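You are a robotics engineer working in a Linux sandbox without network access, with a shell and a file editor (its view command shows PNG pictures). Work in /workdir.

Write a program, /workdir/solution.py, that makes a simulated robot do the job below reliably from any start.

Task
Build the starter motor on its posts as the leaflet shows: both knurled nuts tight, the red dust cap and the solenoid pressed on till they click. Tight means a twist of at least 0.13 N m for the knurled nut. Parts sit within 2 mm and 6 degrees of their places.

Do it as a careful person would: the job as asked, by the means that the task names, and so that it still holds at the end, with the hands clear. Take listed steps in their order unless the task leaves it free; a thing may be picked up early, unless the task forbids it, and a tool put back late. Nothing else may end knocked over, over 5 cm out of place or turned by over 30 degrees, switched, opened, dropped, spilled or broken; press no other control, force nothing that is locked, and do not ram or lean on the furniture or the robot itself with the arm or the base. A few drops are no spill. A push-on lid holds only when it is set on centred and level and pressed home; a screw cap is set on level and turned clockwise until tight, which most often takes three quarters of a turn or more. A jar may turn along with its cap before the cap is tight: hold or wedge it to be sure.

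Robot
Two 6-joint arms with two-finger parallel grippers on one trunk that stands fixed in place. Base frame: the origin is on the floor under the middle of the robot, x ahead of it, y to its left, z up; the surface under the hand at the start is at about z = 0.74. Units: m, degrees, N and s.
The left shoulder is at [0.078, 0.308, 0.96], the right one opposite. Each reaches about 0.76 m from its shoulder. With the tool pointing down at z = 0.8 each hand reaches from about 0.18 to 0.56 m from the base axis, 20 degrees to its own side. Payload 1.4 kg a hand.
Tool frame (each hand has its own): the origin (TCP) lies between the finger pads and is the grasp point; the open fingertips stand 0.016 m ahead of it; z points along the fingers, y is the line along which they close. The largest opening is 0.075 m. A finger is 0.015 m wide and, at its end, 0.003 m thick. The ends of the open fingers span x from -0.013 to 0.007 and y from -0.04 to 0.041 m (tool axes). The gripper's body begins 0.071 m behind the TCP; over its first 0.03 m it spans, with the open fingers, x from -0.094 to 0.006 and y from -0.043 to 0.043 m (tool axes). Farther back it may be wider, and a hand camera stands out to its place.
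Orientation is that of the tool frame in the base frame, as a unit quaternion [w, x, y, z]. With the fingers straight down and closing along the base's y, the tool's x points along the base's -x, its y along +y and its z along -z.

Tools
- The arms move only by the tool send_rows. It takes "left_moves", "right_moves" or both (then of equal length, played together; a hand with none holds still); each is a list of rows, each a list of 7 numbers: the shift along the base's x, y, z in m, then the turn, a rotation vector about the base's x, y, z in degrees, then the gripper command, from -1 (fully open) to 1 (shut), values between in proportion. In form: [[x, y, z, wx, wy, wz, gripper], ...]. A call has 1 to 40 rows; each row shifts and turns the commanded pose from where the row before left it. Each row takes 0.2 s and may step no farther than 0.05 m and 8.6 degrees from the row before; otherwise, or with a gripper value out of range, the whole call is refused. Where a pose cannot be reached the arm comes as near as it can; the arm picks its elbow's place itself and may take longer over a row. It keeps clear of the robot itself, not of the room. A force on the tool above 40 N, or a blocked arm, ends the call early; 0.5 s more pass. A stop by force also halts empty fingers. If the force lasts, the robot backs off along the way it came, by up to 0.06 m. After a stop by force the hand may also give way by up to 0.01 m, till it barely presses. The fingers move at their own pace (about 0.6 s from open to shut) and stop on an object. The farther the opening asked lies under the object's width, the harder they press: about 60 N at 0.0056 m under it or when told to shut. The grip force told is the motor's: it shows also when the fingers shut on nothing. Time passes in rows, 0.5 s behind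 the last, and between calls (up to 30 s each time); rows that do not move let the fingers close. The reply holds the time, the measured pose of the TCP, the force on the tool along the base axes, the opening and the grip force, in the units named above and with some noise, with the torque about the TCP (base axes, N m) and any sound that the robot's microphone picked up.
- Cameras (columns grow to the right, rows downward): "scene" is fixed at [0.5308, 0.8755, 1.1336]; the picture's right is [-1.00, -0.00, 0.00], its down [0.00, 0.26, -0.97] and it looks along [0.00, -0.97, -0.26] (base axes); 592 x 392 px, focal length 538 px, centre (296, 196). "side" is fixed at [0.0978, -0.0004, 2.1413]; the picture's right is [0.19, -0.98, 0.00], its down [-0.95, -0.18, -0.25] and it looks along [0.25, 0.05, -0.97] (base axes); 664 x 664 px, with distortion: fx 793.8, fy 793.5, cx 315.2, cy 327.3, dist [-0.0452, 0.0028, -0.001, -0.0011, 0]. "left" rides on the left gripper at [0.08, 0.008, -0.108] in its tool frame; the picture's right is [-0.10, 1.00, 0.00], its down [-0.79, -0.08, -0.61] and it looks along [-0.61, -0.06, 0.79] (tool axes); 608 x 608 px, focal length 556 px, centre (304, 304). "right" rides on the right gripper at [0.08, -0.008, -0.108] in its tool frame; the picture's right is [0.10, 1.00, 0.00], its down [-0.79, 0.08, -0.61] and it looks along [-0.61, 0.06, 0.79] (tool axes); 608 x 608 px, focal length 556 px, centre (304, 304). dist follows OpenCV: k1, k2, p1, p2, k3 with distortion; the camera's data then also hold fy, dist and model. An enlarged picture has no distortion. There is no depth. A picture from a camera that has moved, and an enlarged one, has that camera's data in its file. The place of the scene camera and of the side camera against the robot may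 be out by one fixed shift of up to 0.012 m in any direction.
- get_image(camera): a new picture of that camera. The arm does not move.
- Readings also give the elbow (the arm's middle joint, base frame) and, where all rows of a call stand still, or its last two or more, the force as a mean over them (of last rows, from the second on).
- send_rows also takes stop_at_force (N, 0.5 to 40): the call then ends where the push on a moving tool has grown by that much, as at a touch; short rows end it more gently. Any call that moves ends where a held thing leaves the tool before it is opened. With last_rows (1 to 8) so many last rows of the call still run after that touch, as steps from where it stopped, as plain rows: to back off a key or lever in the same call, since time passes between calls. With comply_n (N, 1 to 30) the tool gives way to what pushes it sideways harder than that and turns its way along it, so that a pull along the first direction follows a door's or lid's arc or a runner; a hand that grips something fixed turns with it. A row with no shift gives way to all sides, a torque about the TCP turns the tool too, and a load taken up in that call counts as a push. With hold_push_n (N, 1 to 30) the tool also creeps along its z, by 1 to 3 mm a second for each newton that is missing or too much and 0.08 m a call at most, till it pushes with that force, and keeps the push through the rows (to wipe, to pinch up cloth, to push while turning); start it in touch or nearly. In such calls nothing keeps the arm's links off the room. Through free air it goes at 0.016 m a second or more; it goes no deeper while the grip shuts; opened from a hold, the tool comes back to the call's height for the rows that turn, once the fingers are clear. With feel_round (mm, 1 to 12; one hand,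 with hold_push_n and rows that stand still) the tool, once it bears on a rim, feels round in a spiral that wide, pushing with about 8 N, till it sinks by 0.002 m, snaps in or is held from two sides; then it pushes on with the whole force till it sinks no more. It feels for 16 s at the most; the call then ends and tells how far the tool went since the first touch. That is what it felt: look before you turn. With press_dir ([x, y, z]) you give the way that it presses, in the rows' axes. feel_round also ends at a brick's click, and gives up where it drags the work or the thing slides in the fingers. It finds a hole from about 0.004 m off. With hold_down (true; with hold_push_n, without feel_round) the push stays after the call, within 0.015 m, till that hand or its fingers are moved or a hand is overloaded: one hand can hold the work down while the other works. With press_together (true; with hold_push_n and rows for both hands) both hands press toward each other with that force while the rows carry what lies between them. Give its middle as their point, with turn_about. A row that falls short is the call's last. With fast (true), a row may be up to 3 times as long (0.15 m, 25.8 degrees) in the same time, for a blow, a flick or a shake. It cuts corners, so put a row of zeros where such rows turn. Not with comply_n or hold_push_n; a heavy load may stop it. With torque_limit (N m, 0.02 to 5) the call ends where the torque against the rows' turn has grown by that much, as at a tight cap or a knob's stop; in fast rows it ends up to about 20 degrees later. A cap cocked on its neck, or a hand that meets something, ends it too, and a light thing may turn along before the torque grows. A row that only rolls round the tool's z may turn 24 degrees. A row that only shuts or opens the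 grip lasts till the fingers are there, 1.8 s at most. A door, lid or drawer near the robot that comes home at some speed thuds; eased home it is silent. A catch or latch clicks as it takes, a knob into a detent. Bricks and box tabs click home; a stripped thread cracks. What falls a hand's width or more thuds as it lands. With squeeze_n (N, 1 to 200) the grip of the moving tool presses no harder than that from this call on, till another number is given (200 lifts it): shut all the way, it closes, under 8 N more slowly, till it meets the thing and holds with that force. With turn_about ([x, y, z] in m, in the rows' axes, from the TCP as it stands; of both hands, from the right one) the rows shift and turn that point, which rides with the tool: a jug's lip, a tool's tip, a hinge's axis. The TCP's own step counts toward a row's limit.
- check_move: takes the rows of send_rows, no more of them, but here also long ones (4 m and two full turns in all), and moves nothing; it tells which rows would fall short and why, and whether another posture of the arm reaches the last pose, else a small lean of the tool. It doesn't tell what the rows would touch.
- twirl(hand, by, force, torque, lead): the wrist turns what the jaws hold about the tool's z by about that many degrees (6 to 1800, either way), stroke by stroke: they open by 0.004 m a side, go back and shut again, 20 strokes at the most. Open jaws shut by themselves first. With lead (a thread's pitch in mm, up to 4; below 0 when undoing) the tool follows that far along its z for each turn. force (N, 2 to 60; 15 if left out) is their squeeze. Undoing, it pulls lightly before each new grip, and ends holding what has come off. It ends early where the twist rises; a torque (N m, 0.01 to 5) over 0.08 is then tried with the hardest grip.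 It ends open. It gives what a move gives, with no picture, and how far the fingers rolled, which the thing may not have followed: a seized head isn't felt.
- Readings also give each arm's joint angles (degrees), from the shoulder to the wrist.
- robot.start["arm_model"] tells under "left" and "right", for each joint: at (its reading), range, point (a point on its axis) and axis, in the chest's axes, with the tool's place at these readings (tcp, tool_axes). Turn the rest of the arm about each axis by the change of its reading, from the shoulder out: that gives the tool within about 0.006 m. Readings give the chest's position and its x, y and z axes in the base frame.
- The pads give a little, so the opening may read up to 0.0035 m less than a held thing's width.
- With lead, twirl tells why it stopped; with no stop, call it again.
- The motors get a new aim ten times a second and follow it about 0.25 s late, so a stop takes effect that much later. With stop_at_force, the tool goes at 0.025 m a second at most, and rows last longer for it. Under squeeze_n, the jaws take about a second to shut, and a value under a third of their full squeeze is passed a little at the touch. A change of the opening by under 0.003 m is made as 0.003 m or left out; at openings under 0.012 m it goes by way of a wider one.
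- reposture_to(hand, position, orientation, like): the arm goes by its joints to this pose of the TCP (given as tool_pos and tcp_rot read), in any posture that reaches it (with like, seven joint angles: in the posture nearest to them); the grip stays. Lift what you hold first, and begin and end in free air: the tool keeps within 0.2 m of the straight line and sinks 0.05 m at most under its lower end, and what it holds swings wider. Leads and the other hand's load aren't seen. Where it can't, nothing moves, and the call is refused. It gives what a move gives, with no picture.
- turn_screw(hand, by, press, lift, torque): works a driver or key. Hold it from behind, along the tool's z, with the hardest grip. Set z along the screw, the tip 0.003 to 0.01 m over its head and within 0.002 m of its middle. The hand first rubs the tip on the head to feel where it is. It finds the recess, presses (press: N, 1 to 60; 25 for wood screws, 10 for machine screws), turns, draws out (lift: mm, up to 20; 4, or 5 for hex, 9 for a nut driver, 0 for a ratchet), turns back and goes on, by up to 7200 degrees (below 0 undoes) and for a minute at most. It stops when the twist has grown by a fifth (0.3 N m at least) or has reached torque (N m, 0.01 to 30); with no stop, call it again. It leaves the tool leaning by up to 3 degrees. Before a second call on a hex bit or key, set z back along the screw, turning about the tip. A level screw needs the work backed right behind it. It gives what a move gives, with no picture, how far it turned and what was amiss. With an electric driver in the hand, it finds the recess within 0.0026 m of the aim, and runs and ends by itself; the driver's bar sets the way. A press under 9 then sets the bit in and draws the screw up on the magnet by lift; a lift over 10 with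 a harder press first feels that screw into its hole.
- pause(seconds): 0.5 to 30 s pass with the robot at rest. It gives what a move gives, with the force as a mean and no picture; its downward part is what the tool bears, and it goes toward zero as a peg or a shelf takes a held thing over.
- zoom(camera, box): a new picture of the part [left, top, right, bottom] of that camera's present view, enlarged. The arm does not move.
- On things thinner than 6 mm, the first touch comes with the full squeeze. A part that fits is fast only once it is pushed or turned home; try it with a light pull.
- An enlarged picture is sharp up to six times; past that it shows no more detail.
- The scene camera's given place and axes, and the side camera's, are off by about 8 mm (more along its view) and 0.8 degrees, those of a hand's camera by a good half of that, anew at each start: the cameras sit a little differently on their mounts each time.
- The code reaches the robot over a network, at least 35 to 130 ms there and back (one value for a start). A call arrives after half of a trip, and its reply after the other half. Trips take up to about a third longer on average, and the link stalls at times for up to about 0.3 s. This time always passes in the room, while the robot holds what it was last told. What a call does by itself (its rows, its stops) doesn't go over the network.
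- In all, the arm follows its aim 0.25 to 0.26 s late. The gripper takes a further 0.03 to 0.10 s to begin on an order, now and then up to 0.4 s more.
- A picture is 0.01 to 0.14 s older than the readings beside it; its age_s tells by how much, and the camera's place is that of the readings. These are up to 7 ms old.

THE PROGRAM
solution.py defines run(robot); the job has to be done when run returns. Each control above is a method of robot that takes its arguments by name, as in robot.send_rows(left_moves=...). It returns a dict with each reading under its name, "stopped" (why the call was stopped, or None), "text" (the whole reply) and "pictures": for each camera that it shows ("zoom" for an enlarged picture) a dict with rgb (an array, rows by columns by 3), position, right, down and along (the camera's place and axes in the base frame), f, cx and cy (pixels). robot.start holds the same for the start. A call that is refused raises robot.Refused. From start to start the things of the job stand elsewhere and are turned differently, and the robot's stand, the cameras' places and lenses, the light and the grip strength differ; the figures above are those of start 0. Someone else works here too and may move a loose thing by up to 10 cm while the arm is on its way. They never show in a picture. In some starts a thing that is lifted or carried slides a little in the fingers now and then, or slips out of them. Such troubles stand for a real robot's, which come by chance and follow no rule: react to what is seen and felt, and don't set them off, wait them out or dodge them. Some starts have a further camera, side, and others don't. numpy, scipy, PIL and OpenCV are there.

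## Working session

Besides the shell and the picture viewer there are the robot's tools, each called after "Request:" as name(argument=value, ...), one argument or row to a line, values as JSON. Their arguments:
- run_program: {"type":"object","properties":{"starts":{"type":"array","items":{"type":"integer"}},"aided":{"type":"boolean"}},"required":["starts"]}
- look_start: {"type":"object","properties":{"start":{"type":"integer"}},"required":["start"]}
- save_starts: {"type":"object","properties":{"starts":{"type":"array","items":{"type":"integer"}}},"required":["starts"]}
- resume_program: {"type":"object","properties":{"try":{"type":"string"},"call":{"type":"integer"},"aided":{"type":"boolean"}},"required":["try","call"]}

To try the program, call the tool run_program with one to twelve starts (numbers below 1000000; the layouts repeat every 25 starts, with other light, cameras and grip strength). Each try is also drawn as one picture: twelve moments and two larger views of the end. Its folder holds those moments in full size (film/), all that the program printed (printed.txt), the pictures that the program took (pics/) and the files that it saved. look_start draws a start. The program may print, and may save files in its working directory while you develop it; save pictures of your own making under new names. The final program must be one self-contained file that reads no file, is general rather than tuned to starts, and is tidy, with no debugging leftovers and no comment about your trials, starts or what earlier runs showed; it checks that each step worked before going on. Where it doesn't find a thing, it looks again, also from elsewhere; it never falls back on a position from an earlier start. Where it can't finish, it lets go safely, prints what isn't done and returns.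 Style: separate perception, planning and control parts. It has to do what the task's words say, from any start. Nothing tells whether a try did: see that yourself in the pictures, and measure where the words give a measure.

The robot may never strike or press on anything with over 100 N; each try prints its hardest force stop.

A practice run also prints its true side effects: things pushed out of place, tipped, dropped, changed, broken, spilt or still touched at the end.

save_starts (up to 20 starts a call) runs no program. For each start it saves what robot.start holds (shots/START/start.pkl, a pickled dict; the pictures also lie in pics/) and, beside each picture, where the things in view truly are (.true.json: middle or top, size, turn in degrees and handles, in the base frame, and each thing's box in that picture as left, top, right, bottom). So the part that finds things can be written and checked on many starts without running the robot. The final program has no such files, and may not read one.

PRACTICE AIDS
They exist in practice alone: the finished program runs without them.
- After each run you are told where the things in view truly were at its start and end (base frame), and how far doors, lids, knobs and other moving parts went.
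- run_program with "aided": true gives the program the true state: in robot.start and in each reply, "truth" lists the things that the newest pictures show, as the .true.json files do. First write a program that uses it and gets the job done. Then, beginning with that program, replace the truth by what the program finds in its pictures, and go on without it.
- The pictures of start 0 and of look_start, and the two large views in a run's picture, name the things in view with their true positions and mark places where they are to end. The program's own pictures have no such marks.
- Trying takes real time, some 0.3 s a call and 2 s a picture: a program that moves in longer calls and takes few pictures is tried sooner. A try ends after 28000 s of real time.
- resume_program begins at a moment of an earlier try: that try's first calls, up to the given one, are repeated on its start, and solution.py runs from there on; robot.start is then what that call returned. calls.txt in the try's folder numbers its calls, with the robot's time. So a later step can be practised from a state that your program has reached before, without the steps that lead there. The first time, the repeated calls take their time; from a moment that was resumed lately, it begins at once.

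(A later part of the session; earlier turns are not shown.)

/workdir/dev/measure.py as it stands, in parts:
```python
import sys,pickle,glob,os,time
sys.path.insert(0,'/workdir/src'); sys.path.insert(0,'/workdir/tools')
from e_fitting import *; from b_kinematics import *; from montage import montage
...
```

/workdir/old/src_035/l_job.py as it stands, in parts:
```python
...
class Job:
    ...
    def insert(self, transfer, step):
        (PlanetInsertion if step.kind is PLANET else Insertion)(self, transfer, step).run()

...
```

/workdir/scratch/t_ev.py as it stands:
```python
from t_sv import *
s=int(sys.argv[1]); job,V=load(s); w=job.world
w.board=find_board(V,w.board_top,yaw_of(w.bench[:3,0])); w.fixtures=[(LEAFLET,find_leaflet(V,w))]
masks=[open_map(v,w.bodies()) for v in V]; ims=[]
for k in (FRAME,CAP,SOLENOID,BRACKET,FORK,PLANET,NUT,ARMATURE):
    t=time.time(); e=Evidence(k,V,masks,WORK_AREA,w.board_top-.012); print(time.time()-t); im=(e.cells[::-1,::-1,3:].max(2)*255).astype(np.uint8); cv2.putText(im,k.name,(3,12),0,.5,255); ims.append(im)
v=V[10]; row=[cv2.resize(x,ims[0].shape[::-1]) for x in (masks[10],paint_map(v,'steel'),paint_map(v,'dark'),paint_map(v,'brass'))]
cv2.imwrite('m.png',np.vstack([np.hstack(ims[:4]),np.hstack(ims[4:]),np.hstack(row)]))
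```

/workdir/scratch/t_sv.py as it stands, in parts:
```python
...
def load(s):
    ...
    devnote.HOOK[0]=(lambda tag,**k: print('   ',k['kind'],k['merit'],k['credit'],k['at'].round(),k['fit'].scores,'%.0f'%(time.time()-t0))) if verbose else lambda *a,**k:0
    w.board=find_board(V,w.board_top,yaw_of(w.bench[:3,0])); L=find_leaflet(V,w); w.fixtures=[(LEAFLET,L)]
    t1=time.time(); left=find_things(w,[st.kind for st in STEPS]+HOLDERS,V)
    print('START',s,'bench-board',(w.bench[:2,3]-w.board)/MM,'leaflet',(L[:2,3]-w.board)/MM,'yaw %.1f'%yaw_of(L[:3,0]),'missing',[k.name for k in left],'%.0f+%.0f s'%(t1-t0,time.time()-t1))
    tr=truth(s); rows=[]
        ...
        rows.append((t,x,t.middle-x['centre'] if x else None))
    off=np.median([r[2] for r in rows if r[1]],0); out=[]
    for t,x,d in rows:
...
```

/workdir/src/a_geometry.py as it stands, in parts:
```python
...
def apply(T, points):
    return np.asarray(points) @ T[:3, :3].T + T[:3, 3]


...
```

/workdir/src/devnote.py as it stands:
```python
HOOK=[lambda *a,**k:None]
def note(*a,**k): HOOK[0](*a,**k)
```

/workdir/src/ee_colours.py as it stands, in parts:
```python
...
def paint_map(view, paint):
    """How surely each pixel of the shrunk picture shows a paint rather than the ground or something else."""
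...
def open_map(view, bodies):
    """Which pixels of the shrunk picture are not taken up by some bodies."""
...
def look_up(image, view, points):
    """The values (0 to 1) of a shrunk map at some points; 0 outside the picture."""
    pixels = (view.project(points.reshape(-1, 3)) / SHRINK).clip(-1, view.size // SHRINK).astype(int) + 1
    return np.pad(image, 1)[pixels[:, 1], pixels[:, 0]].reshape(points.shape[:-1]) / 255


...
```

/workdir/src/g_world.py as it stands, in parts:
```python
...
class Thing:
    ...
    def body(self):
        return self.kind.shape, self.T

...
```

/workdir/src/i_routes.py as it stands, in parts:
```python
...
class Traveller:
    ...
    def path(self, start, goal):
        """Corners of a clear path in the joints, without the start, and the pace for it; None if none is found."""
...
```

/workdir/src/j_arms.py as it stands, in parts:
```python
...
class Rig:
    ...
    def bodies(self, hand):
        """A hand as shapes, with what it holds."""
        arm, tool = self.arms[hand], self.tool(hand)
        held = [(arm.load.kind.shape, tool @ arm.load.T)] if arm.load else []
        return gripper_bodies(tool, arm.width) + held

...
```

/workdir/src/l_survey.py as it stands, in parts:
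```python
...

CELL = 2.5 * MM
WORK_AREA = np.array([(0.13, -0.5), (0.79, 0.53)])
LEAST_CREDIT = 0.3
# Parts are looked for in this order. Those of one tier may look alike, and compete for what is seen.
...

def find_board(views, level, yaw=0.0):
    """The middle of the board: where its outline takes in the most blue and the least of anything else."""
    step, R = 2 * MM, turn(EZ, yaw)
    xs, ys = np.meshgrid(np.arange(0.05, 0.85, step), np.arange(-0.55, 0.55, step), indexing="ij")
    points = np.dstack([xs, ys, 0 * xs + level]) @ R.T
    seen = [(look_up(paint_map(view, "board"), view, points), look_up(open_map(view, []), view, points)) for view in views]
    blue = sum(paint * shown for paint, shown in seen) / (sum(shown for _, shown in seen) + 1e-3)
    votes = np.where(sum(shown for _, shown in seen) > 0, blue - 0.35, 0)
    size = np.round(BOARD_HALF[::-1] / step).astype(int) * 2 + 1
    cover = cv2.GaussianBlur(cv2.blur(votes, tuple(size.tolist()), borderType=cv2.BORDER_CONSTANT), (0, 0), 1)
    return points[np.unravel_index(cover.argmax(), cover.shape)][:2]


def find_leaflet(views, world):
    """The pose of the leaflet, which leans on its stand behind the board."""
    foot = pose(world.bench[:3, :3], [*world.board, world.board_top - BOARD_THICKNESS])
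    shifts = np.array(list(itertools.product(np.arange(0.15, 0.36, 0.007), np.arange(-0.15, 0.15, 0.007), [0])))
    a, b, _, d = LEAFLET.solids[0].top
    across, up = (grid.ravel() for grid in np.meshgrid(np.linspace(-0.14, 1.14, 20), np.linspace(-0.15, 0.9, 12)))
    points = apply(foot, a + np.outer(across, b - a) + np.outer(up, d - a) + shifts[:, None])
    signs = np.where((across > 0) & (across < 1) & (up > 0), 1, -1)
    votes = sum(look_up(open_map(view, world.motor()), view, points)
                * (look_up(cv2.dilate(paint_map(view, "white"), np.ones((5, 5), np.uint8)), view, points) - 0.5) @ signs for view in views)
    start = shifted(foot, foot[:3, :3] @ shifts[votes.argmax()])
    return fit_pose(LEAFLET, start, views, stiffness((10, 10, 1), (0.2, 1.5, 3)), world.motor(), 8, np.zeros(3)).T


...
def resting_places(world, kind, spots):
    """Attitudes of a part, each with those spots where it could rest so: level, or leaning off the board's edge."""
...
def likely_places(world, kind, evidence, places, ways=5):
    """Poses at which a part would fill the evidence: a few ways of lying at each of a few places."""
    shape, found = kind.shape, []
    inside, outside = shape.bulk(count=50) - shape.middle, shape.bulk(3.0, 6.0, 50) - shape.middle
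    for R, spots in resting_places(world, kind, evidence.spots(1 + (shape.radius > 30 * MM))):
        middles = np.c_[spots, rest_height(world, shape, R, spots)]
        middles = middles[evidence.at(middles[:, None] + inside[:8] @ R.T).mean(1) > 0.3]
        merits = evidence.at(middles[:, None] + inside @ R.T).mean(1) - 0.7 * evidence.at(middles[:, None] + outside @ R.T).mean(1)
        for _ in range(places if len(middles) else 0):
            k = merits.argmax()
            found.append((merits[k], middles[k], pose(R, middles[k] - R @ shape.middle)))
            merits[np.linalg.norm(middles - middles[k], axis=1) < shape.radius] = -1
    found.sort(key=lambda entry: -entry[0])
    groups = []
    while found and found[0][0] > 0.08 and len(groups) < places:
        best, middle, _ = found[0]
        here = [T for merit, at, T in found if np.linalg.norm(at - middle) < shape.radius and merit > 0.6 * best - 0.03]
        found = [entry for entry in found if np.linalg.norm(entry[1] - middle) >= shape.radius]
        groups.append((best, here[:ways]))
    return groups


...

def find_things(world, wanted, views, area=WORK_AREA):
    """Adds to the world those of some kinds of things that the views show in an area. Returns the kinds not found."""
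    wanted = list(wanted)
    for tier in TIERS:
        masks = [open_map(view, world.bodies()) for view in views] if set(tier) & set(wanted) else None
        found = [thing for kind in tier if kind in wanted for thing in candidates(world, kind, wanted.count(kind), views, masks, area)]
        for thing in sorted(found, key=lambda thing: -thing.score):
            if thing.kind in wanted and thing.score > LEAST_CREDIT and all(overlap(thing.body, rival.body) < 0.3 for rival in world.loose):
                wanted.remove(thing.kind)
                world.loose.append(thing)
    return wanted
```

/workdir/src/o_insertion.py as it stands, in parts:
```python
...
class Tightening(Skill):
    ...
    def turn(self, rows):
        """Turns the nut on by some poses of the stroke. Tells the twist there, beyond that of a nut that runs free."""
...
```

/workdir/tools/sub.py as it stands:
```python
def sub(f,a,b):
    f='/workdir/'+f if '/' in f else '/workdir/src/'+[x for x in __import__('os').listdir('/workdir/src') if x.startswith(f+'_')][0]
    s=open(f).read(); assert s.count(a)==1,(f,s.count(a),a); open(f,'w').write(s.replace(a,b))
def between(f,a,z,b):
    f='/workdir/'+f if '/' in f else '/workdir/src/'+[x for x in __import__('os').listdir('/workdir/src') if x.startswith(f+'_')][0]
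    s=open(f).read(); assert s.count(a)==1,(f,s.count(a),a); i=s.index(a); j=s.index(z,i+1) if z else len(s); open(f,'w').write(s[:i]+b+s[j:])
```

View /workdir/scratch/m.png

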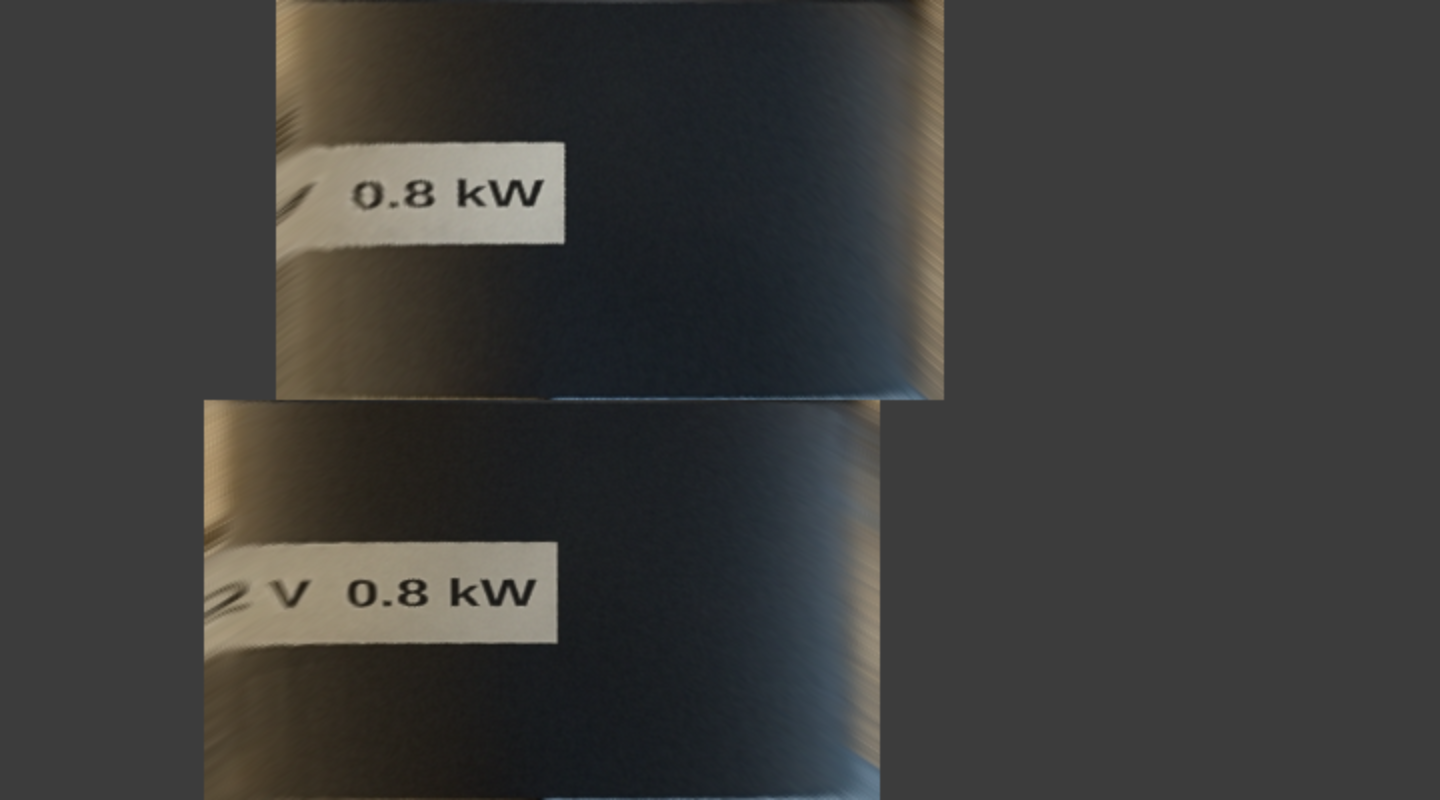

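```bash
cd /workdir/scratch && sed -i 's/astype(np.uint8); cv2.putText/astype(np.uint8).copy(); cv2.putText/' t_ev.py && python3 t_ev.py 1
```

```text
1.0968780517578125
0.4107551574707031
0.8776319026947021
1.3121113777160645
0.7416868209838867
0.37565088272094727
0.4180567264556885
0.9227390289306641
```

View /workdir/scratch/m.png

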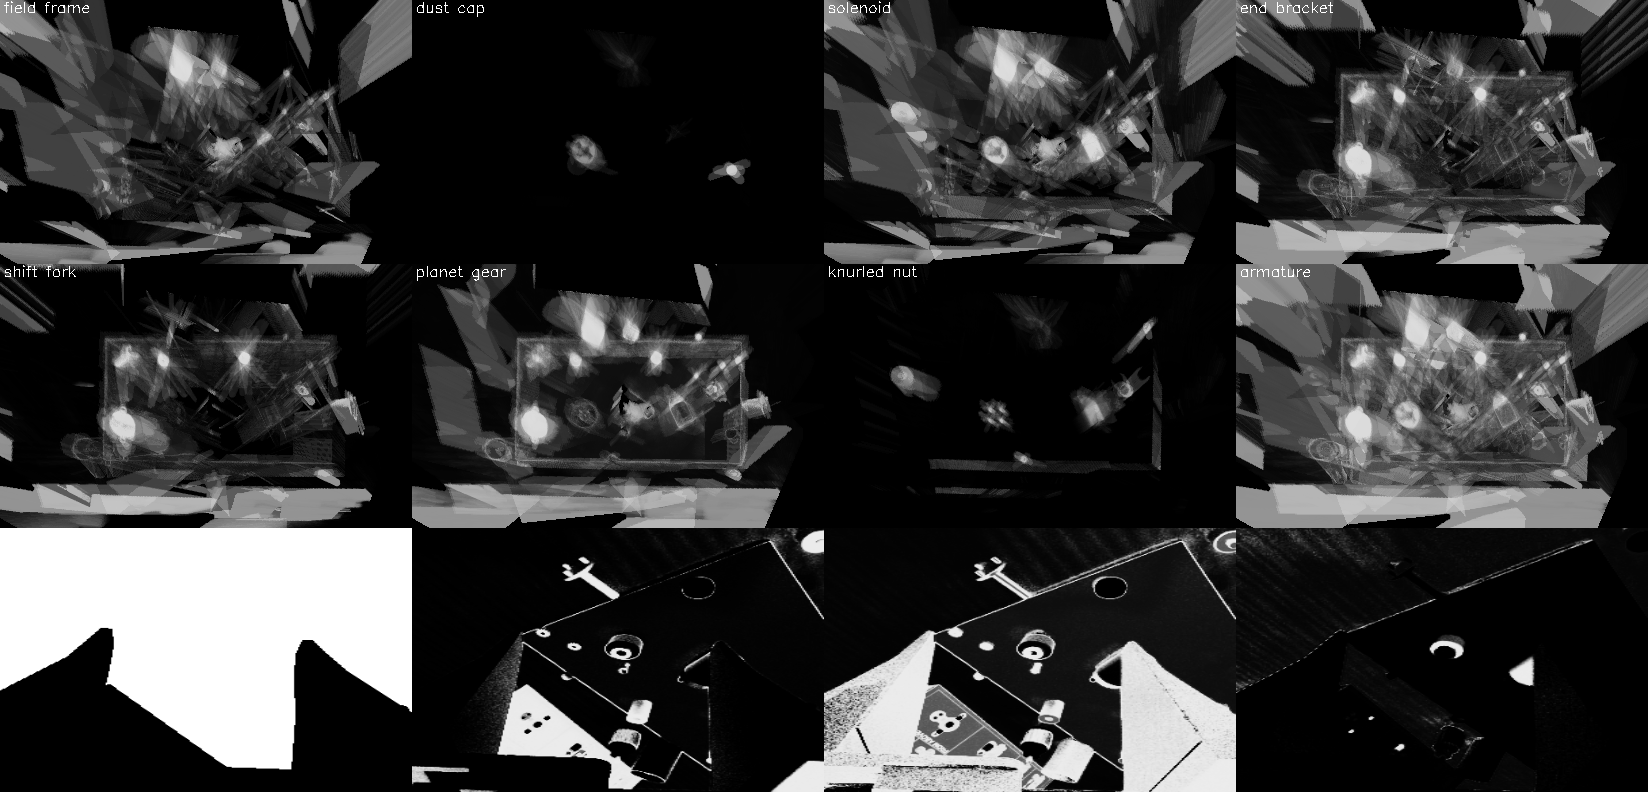

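```bash
cd /workdir/scratch && cat > t_ev2.py <<'E'
from t_sv import *
s=int(sys.argv[1]); job,V=load(s); w=job.world
ims=[]
for v in V:
    m=open_map(v,w.bodies()); im=cv2.resize(v.rgb[:,:,::-1],(304,304)).copy(); im[...,1]=np.where(m==0,np.maximum(im[...,1],110),im[...,1]); ims.append(im)
cv2.imwrite('m.jpg',np.vstack([np.hstack(ims[i:i+6]) for i in (0,6,12)]))
E
python3 t_ev2.py 1
```

```text
(no output)
```

View /workdir/scratch/m.jpg

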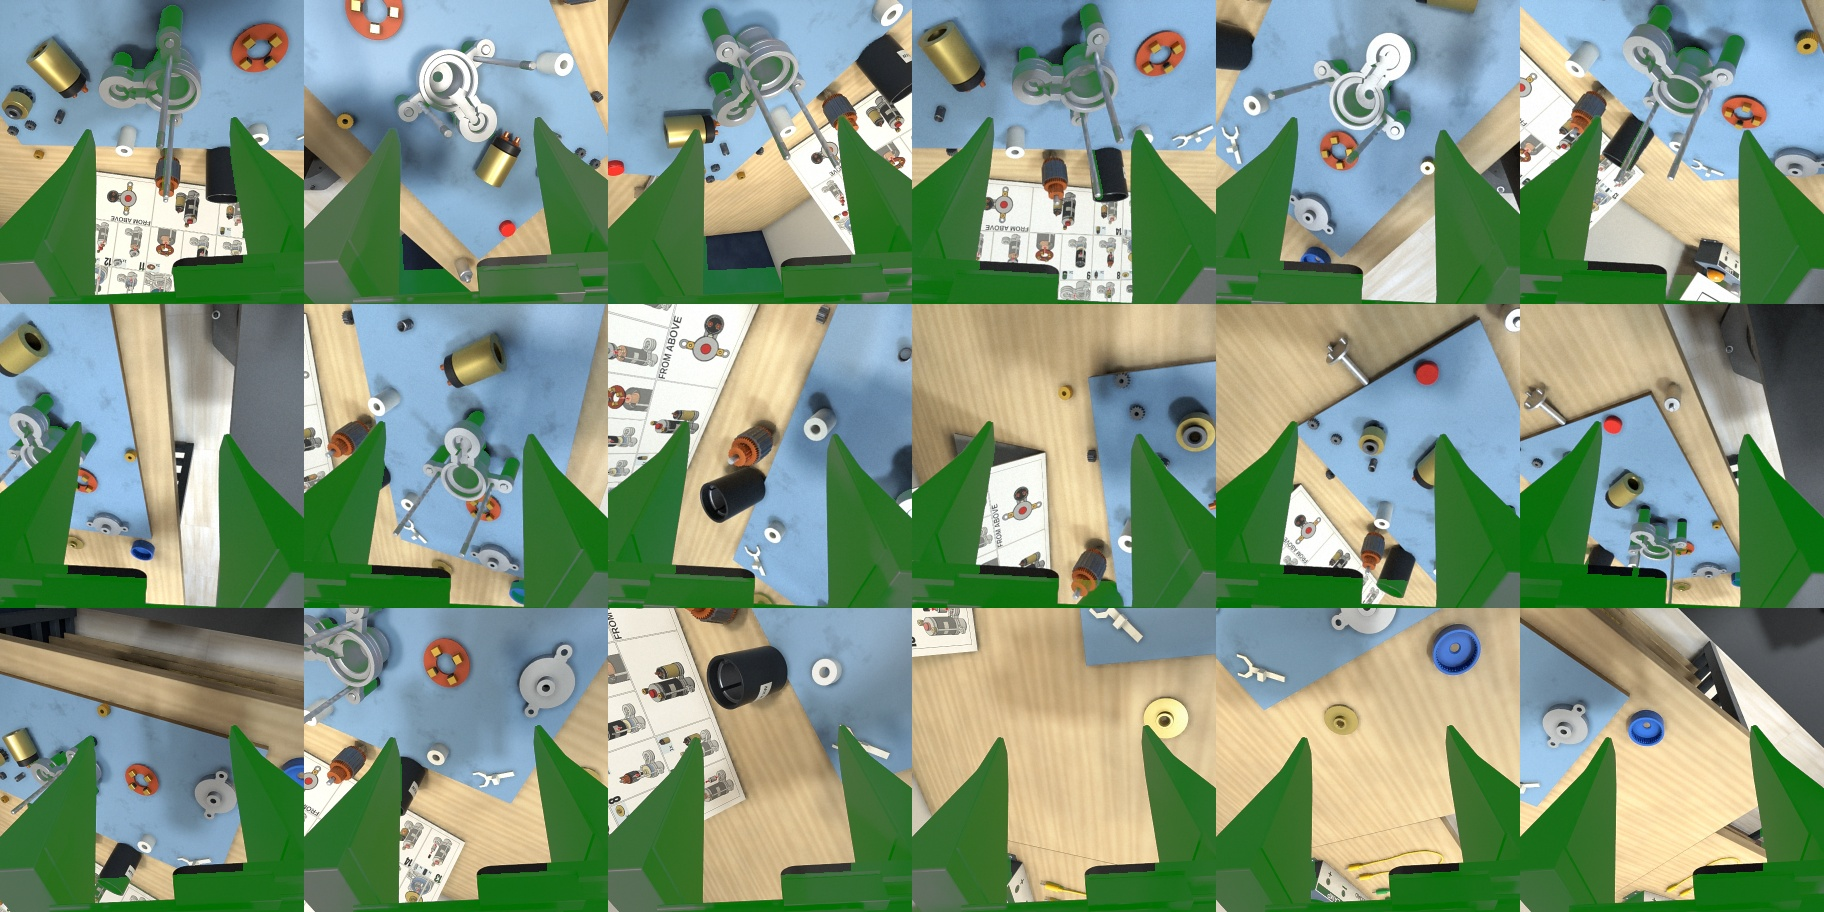

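```bash
cd /workdir && python3 - <<'E'
import sys; sys.path.insert(0,'/workdir/tools')
from sub import *
between('l','def find_board(','def find_leaflet(','''def seen_from_above(views, paints, level, yaw):
    """A grid of points on a level, and for each the share of views that show one of some paints there, or nan."""
    xs, ys = np.meshgrid(np.arange(0.05, 0.85, MAP_STEP), np.arange(-0.55, 0.55, MAP_STEP), indexing="ij")
    points = np.dstack([xs, ys, 0 * xs + level]) @ turn(EZ, yaw).T
    shown = [look_up(open_map(view, []), view, points) for view in views]
    found = sum(free * look_up(paint_map(view, paint), view, points) for view, free in zip(views, shown) for paint in paints)
    return points, found / np.where(sum(shown) > 0, sum(shown), np.nan)


def find_board(views, level, yaw=0.0):
    """The middle of the board: where its outline takes in the most blue and the least of anything else."""
    points, blue = seen_from_above(views, ["board"], level, yaw)
    size = np.round(BOARD_HALF[::-1] / MAP_STEP).astype(int) * 2 + 1
    cover = cv2.blur(np.nan_to_num(blue - 0.35), tuple(size.tolist()), borderType=cv2.BORDER_CONSTANT)
    return points[np.unravel_index(cv2.GaussianBlur(cover, (0, 0), 1).argmax(), cover.shape)][:2]


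def find_table(views, world):
    """The corners of the stretch of the table on which parts can lie: from its near edge to the leaflet's foot."""
    points, ground = seen_from_above(views, ["board", "wood"], world.board_top - BOARD_THICKNESS, 0.0)
    edge = points[np.nan_to_num(ground - 0.3).sum(1).cumsum().argmin(), 0, 0]
    return np.array([(min(edge, world.board[0] - BOARD_HALF[0]) - 0.01, -0.5), (world.board[0] + 0.3, 0.53)])


''')
sub('l','''CELL = 2.5 * MM
WORK_AREA = np.array([(0.13, -0.5), (0.79, 0.53)])
''','''CELL, MAP_STEP = 2.5 * MM, 2 * MM
''')
sub('l','views, area=WORK_AREA):','views, area):')
sub('l','masks = [open_map(view, world.bodies()) for view in views] if set(tier) & set(wanted) else None','known = [body for body in world.bodies() if body[0] is not LEAFLET]\n        masks = [open_map(view, known) for view in views] if set(tier) & set(wanted) else None')
sub('l','- 0.7 * evidence','- 0.85 * evidence')
sub('l','''    for R, spots in resting_places(world, kind, evidence.spots(1 + (shape.radius > 30 * MM))):
''','''    spots = evidence.spots(1 + (shape.radius > 30 * MM))
    for sheet, T in world.fixtures:
        x, y, _ = apply(inv(T), np.c_[spots, spots[:, 0]]).T
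        spots = spots[(sheet is not LEAFLET) | (x < 0) | (np.abs(y) > 0.215)]
    for R, spots in resting_places(world, kind, spots):
''')
sub('scratch/t_sv.py','+HOLDERS,V)','+HOLDERS,V,area)')
sub('scratch/t_sv.py','w.fixtures=[(LEAFLET,L)]','w.fixtures=[(LEAFLET,L)]; area=find_table(V,w)')
sub('scratch/t_sv.py',"'missing'","'edge %.0f'%((area[0,0]-w.board[0])/MM),'missing'")
sub('scratch/t_sv.py',"for r in rows if r[1]],0)","for r in rows if r[1] and np.linalg.norm(r[2])<.012],0)")
E
cd scratch; time python3 t_sv.py 1 v
```

```text
    field frame 0.33 0.17 [619.  68. 769.] [0.324 0.202 0.093] 4
    field frame 0.18 0.13 [667.  81. 769.] [0.183 0.138 0.603] 4
    field frame 0.1 0.03 [221. 347. 769.] [0.138 0.105] 5
    ring gear 0.27 0.77 [327. 318. 746.] [0.778 0.799 0.737] 5
    brush plate 0.33 0.25 [406.  92. 757.] [0.328 0.123 0.492] 7
    brush plate 0.3 0.03 [612.  75. 754.] [0.24  0.222 0.263] 7
    brush plate 0.24 0.08 [505. 336. 745.] [0.277 0.21  0.266] 7
    brush plate 0.21 0.0 [ 458. -141.  758.] [0.088 0.058 0.162] 7
    armature 0.35 0.08 [549. -83. 773.] [0.197 0.133 0.139] 9
    armature 0.34 0.12 [368. 216. 773.] [0.164 0.201 0.199] 9
    armature 0.32 0.15 [613.  81. 763.] [0.237 0.223 0.1  ] 9
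    armature 0.31 0.63 [620. -19. 787.] [0.779 0.391 0.727] 9
    dust cap 0.42 0.77 [ 363. -271.  753.] [0.779 0.848 0.689] 10
    solenoid 0.32 0.6 [ 422. -141.  769.] [0.621 0.665 0.525] 12
    end bracket 0.29 0.45 [385. 220. 759.] [0.491 0.341 0.547] 14
    end bracket 0.28 0.09 [570. -78. 764.] [0.169 0.149 0.115] 15
    end bracket 0.25 0.06 [557. 114. 763.] [0.136 0.093 0.161] 15
    end bracket 0.22 0.08 [216. 405. 751.] [0.077 0.097] 15
    gear cover plate 0.24 0.34 [507. 331. 746.] [0.454 0.391 0.346] 16
    gear cover plate 0.21 0.14 [ 480. -223.  757.] [0.236 0.188 0.303] 16
    gear cover plate 0.18 0.15 [496. 345. 745.] [0.158 0.168 0.235] 16
    gear cover plate 0.15 0.03 [476. 317. 745.] [0.097 0.054 0.103] 16
    pinion drive 0.39 0.28 [551. -82. 771.] [0.537 0.458 0.496] 18
    pinion drive 0.35 0.19 [ 472. -224.  769.] [0.306 0.264 0.356] 18
    pinion drive 0.32 0.09 [387. 203. 769.] [0.162 0.246 0.169] 18
    pinion drive 0.32 0.19 [510. 323. 758.] [0.311 0.252 0.299] 19
    holder 0.42 0.86 [553. -82. 772.] [0.881 0.879 0.825] 19
    holder 0.34 0.27 [546. 118. 772.] [0.314 0.223 0.268] 19
    holder 0.26 0.12 [ 690. -183.  760.] [0.14  0.13  0.083] 19
    holder 0.24 0.13 [ 692. -144.  760.] [0.081 0.124 0.204] 19
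    holder 0.42 0.88 [546. 121. 759.] [0.892 0.83  0.913] 20
    holder 0.35 0.42 [552. -82. 762.] [0.486 0.38  0.374] 20
    holder 0.24 0.25 [ 688. -183.  750.] [0.276 0.261 0.189] 20
    holder 0.23 0.24 [ 260. -276.  750.] [0.37  0.356 0.479] 20
    planet carrier 0.29 0.19 [ 443. -327.  753.] [0.35  0.295 0.374] 21
    planet carrier 0.26 0.14 [543. 210. 764.] [0.167 0.228 0.143] 21
    planet carrier 0.25 0.13 [ 224. -356.  752.] [0.158] 21
    planet carrier 0.25 0.35 [ 690. -185.  772.] [0.302 0.316 0.558] 22
    solenoid plunger 0.39 0.52 [ 261. -281.  761.] [0.663 0.498] 23
    solenoid plunger 0.38 0.34 [549. 120. 762.] [0.285 0.347 0.396] 23
    solenoid plunger 0.34 0.28 [552. -84. 772.] [0.301 0.28  0.259] 23
    solenoid plunger 0.32 0.39 [ 689. -181.  749.] [0.383 0.466 0.291] 24
    shift fork 0.49 0.79 [554. 217. 755.] [0.805 0.76  0.832] 25
    shift fork 0.41 0.12 [549. -79. 759.] [0.165 0.107 0.112] 25
    shift fork 0.4 0.1 [537. 110. 760.] [0.109 0.126 0.153] 25
    shift fork 0.38 0.21 [ 688. -183.  747.] [0.191 0.233 0.264] 26
    knurled nut 0.4 0.92 [ 629. -278.  743.] [0.939 0.915 0.899] 26
    knurled nut 0.37 0.64 [303.  29. 757.] [0.793 0.893 0.273] 27
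    knurled nut 0.31 0.13 [395.  80. 760.] [0.237 0.338 0.391] 27
    knurled nut 0.29 0.22 [425.  86. 759.] [0.612 0.407 0.334] 27
    knurled nut 0.29 0.68 [ 624. -274.  746.] [0.2   0.919 0.89 ] 28
    planet gear 0.48 0.63 [424. 219. 753.] [0.581 0.575 0.74 ] 28
    planet gear 0.47 0.79 [ 549. -286.  752.] [0.599 0.958 0.837] 29
    planet gear 0.45 0.78 [ 604. -187.  746.] [0.786 0.741 0.803] 29
    planet gear 0.44 0.47 [ 510. -183.  759.] [0.389 0.591 0.408] 29
    planet gear 0.4 0.64 [ 535. -246.  752.] [0.638 0.968 0.302] 29
    return spring 0.4 0.32 [424. 218. 758.] [0.324 0.198 0.456] 30
    return spring 0.39 0.46 [ 605. -185.  744.] [0.399 0.44  0.571] 30
    return spring 0.39 0.45 [ 547. -288.  755.] [0.5   0.411 0.479] 30
    return spring 0.38 0.8 [ 509. -182.  758.] [0.819 0.794 0.773] 30
START 1 bench-board [-21.626  15.898] leaflet [266.423  27.564] yaw -5.7 edge -224 missing ['pinion drive', 'field frame', 'brush plate'] 3+27 s
   gear 0.77 BAD([2. 7. 0.] tilt 0/0 yaw 0), cap 0.77 t0, armature 0.63 BAD([-2. -5.  0.] tilt 0/0 yaw 0), solenoid 0.60 t90, bracket 0.45 BAD([ 0.  3. -5.] tilt 0/0 yaw -76), plate 0.34 BAD([ 1. -2.  2.] tilt 174/0 yaw 0), holder 0.88[104. 137.], holder 0.86[111. -66.], fork 0.79, plunger 0.52 BAD([-9. -5.  0.] tilt 0/0 yaw 0), carrier 0.35 BAD([241. 136.  23.] tilt 169/76 yaw 0), nut 0.92 BAD([-5. -7.  0.] tilt 0/0 yaw 0), spring 0.80 BAD([-4. -5. -1.] tilt 0/0 yaw 0), gear 0.79 BAD([-5. -6.  0.] tilt 0/0 yaw 0), gear 0.78 BAD([-6. -6.  1.] tilt 90/90 yaw 0), nut 0.64, gear 0.64 BAD([-5. -5.  0.] tilt 0/0 yaw 0)
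real	0m31.847s
user	0m29.778s
sys	0m0.718s
```

```bash
cd /workdir; ls; wc -l src/*.py dev/*.py
```

```text
dev
old
pics
runs
scratch
shots
solution.py
src
start0
tools
   104 src/a_geometry.py
    78 src/b_kinematics.py
   282 src/c_solids.py
   160 src/d_parts.py
     2 src/devnote.py
   277 src/e_fitting.py
    78 src/ee_colours.py
   113 src/f_calibration.py
   186 src/g_world.py
   257 src/h_grasps.py
   213 src/i_routes.py
   271 src/j_arms.py
   186 src/k_sight.py
   212 src/l_survey.py
   101 src/m_mover.py
   167 src/n_handling.py
   329 src/o_insertion.py
   103 src/p_job.py
    99 dev/devjob.py
    26 dev/exp1.py
    29 dev/exp2.py
    20 dev/exp3.py
    24 dev/layouts.py
    51 dev/measure.py
    59 dev/simple.py
  3427 total
```

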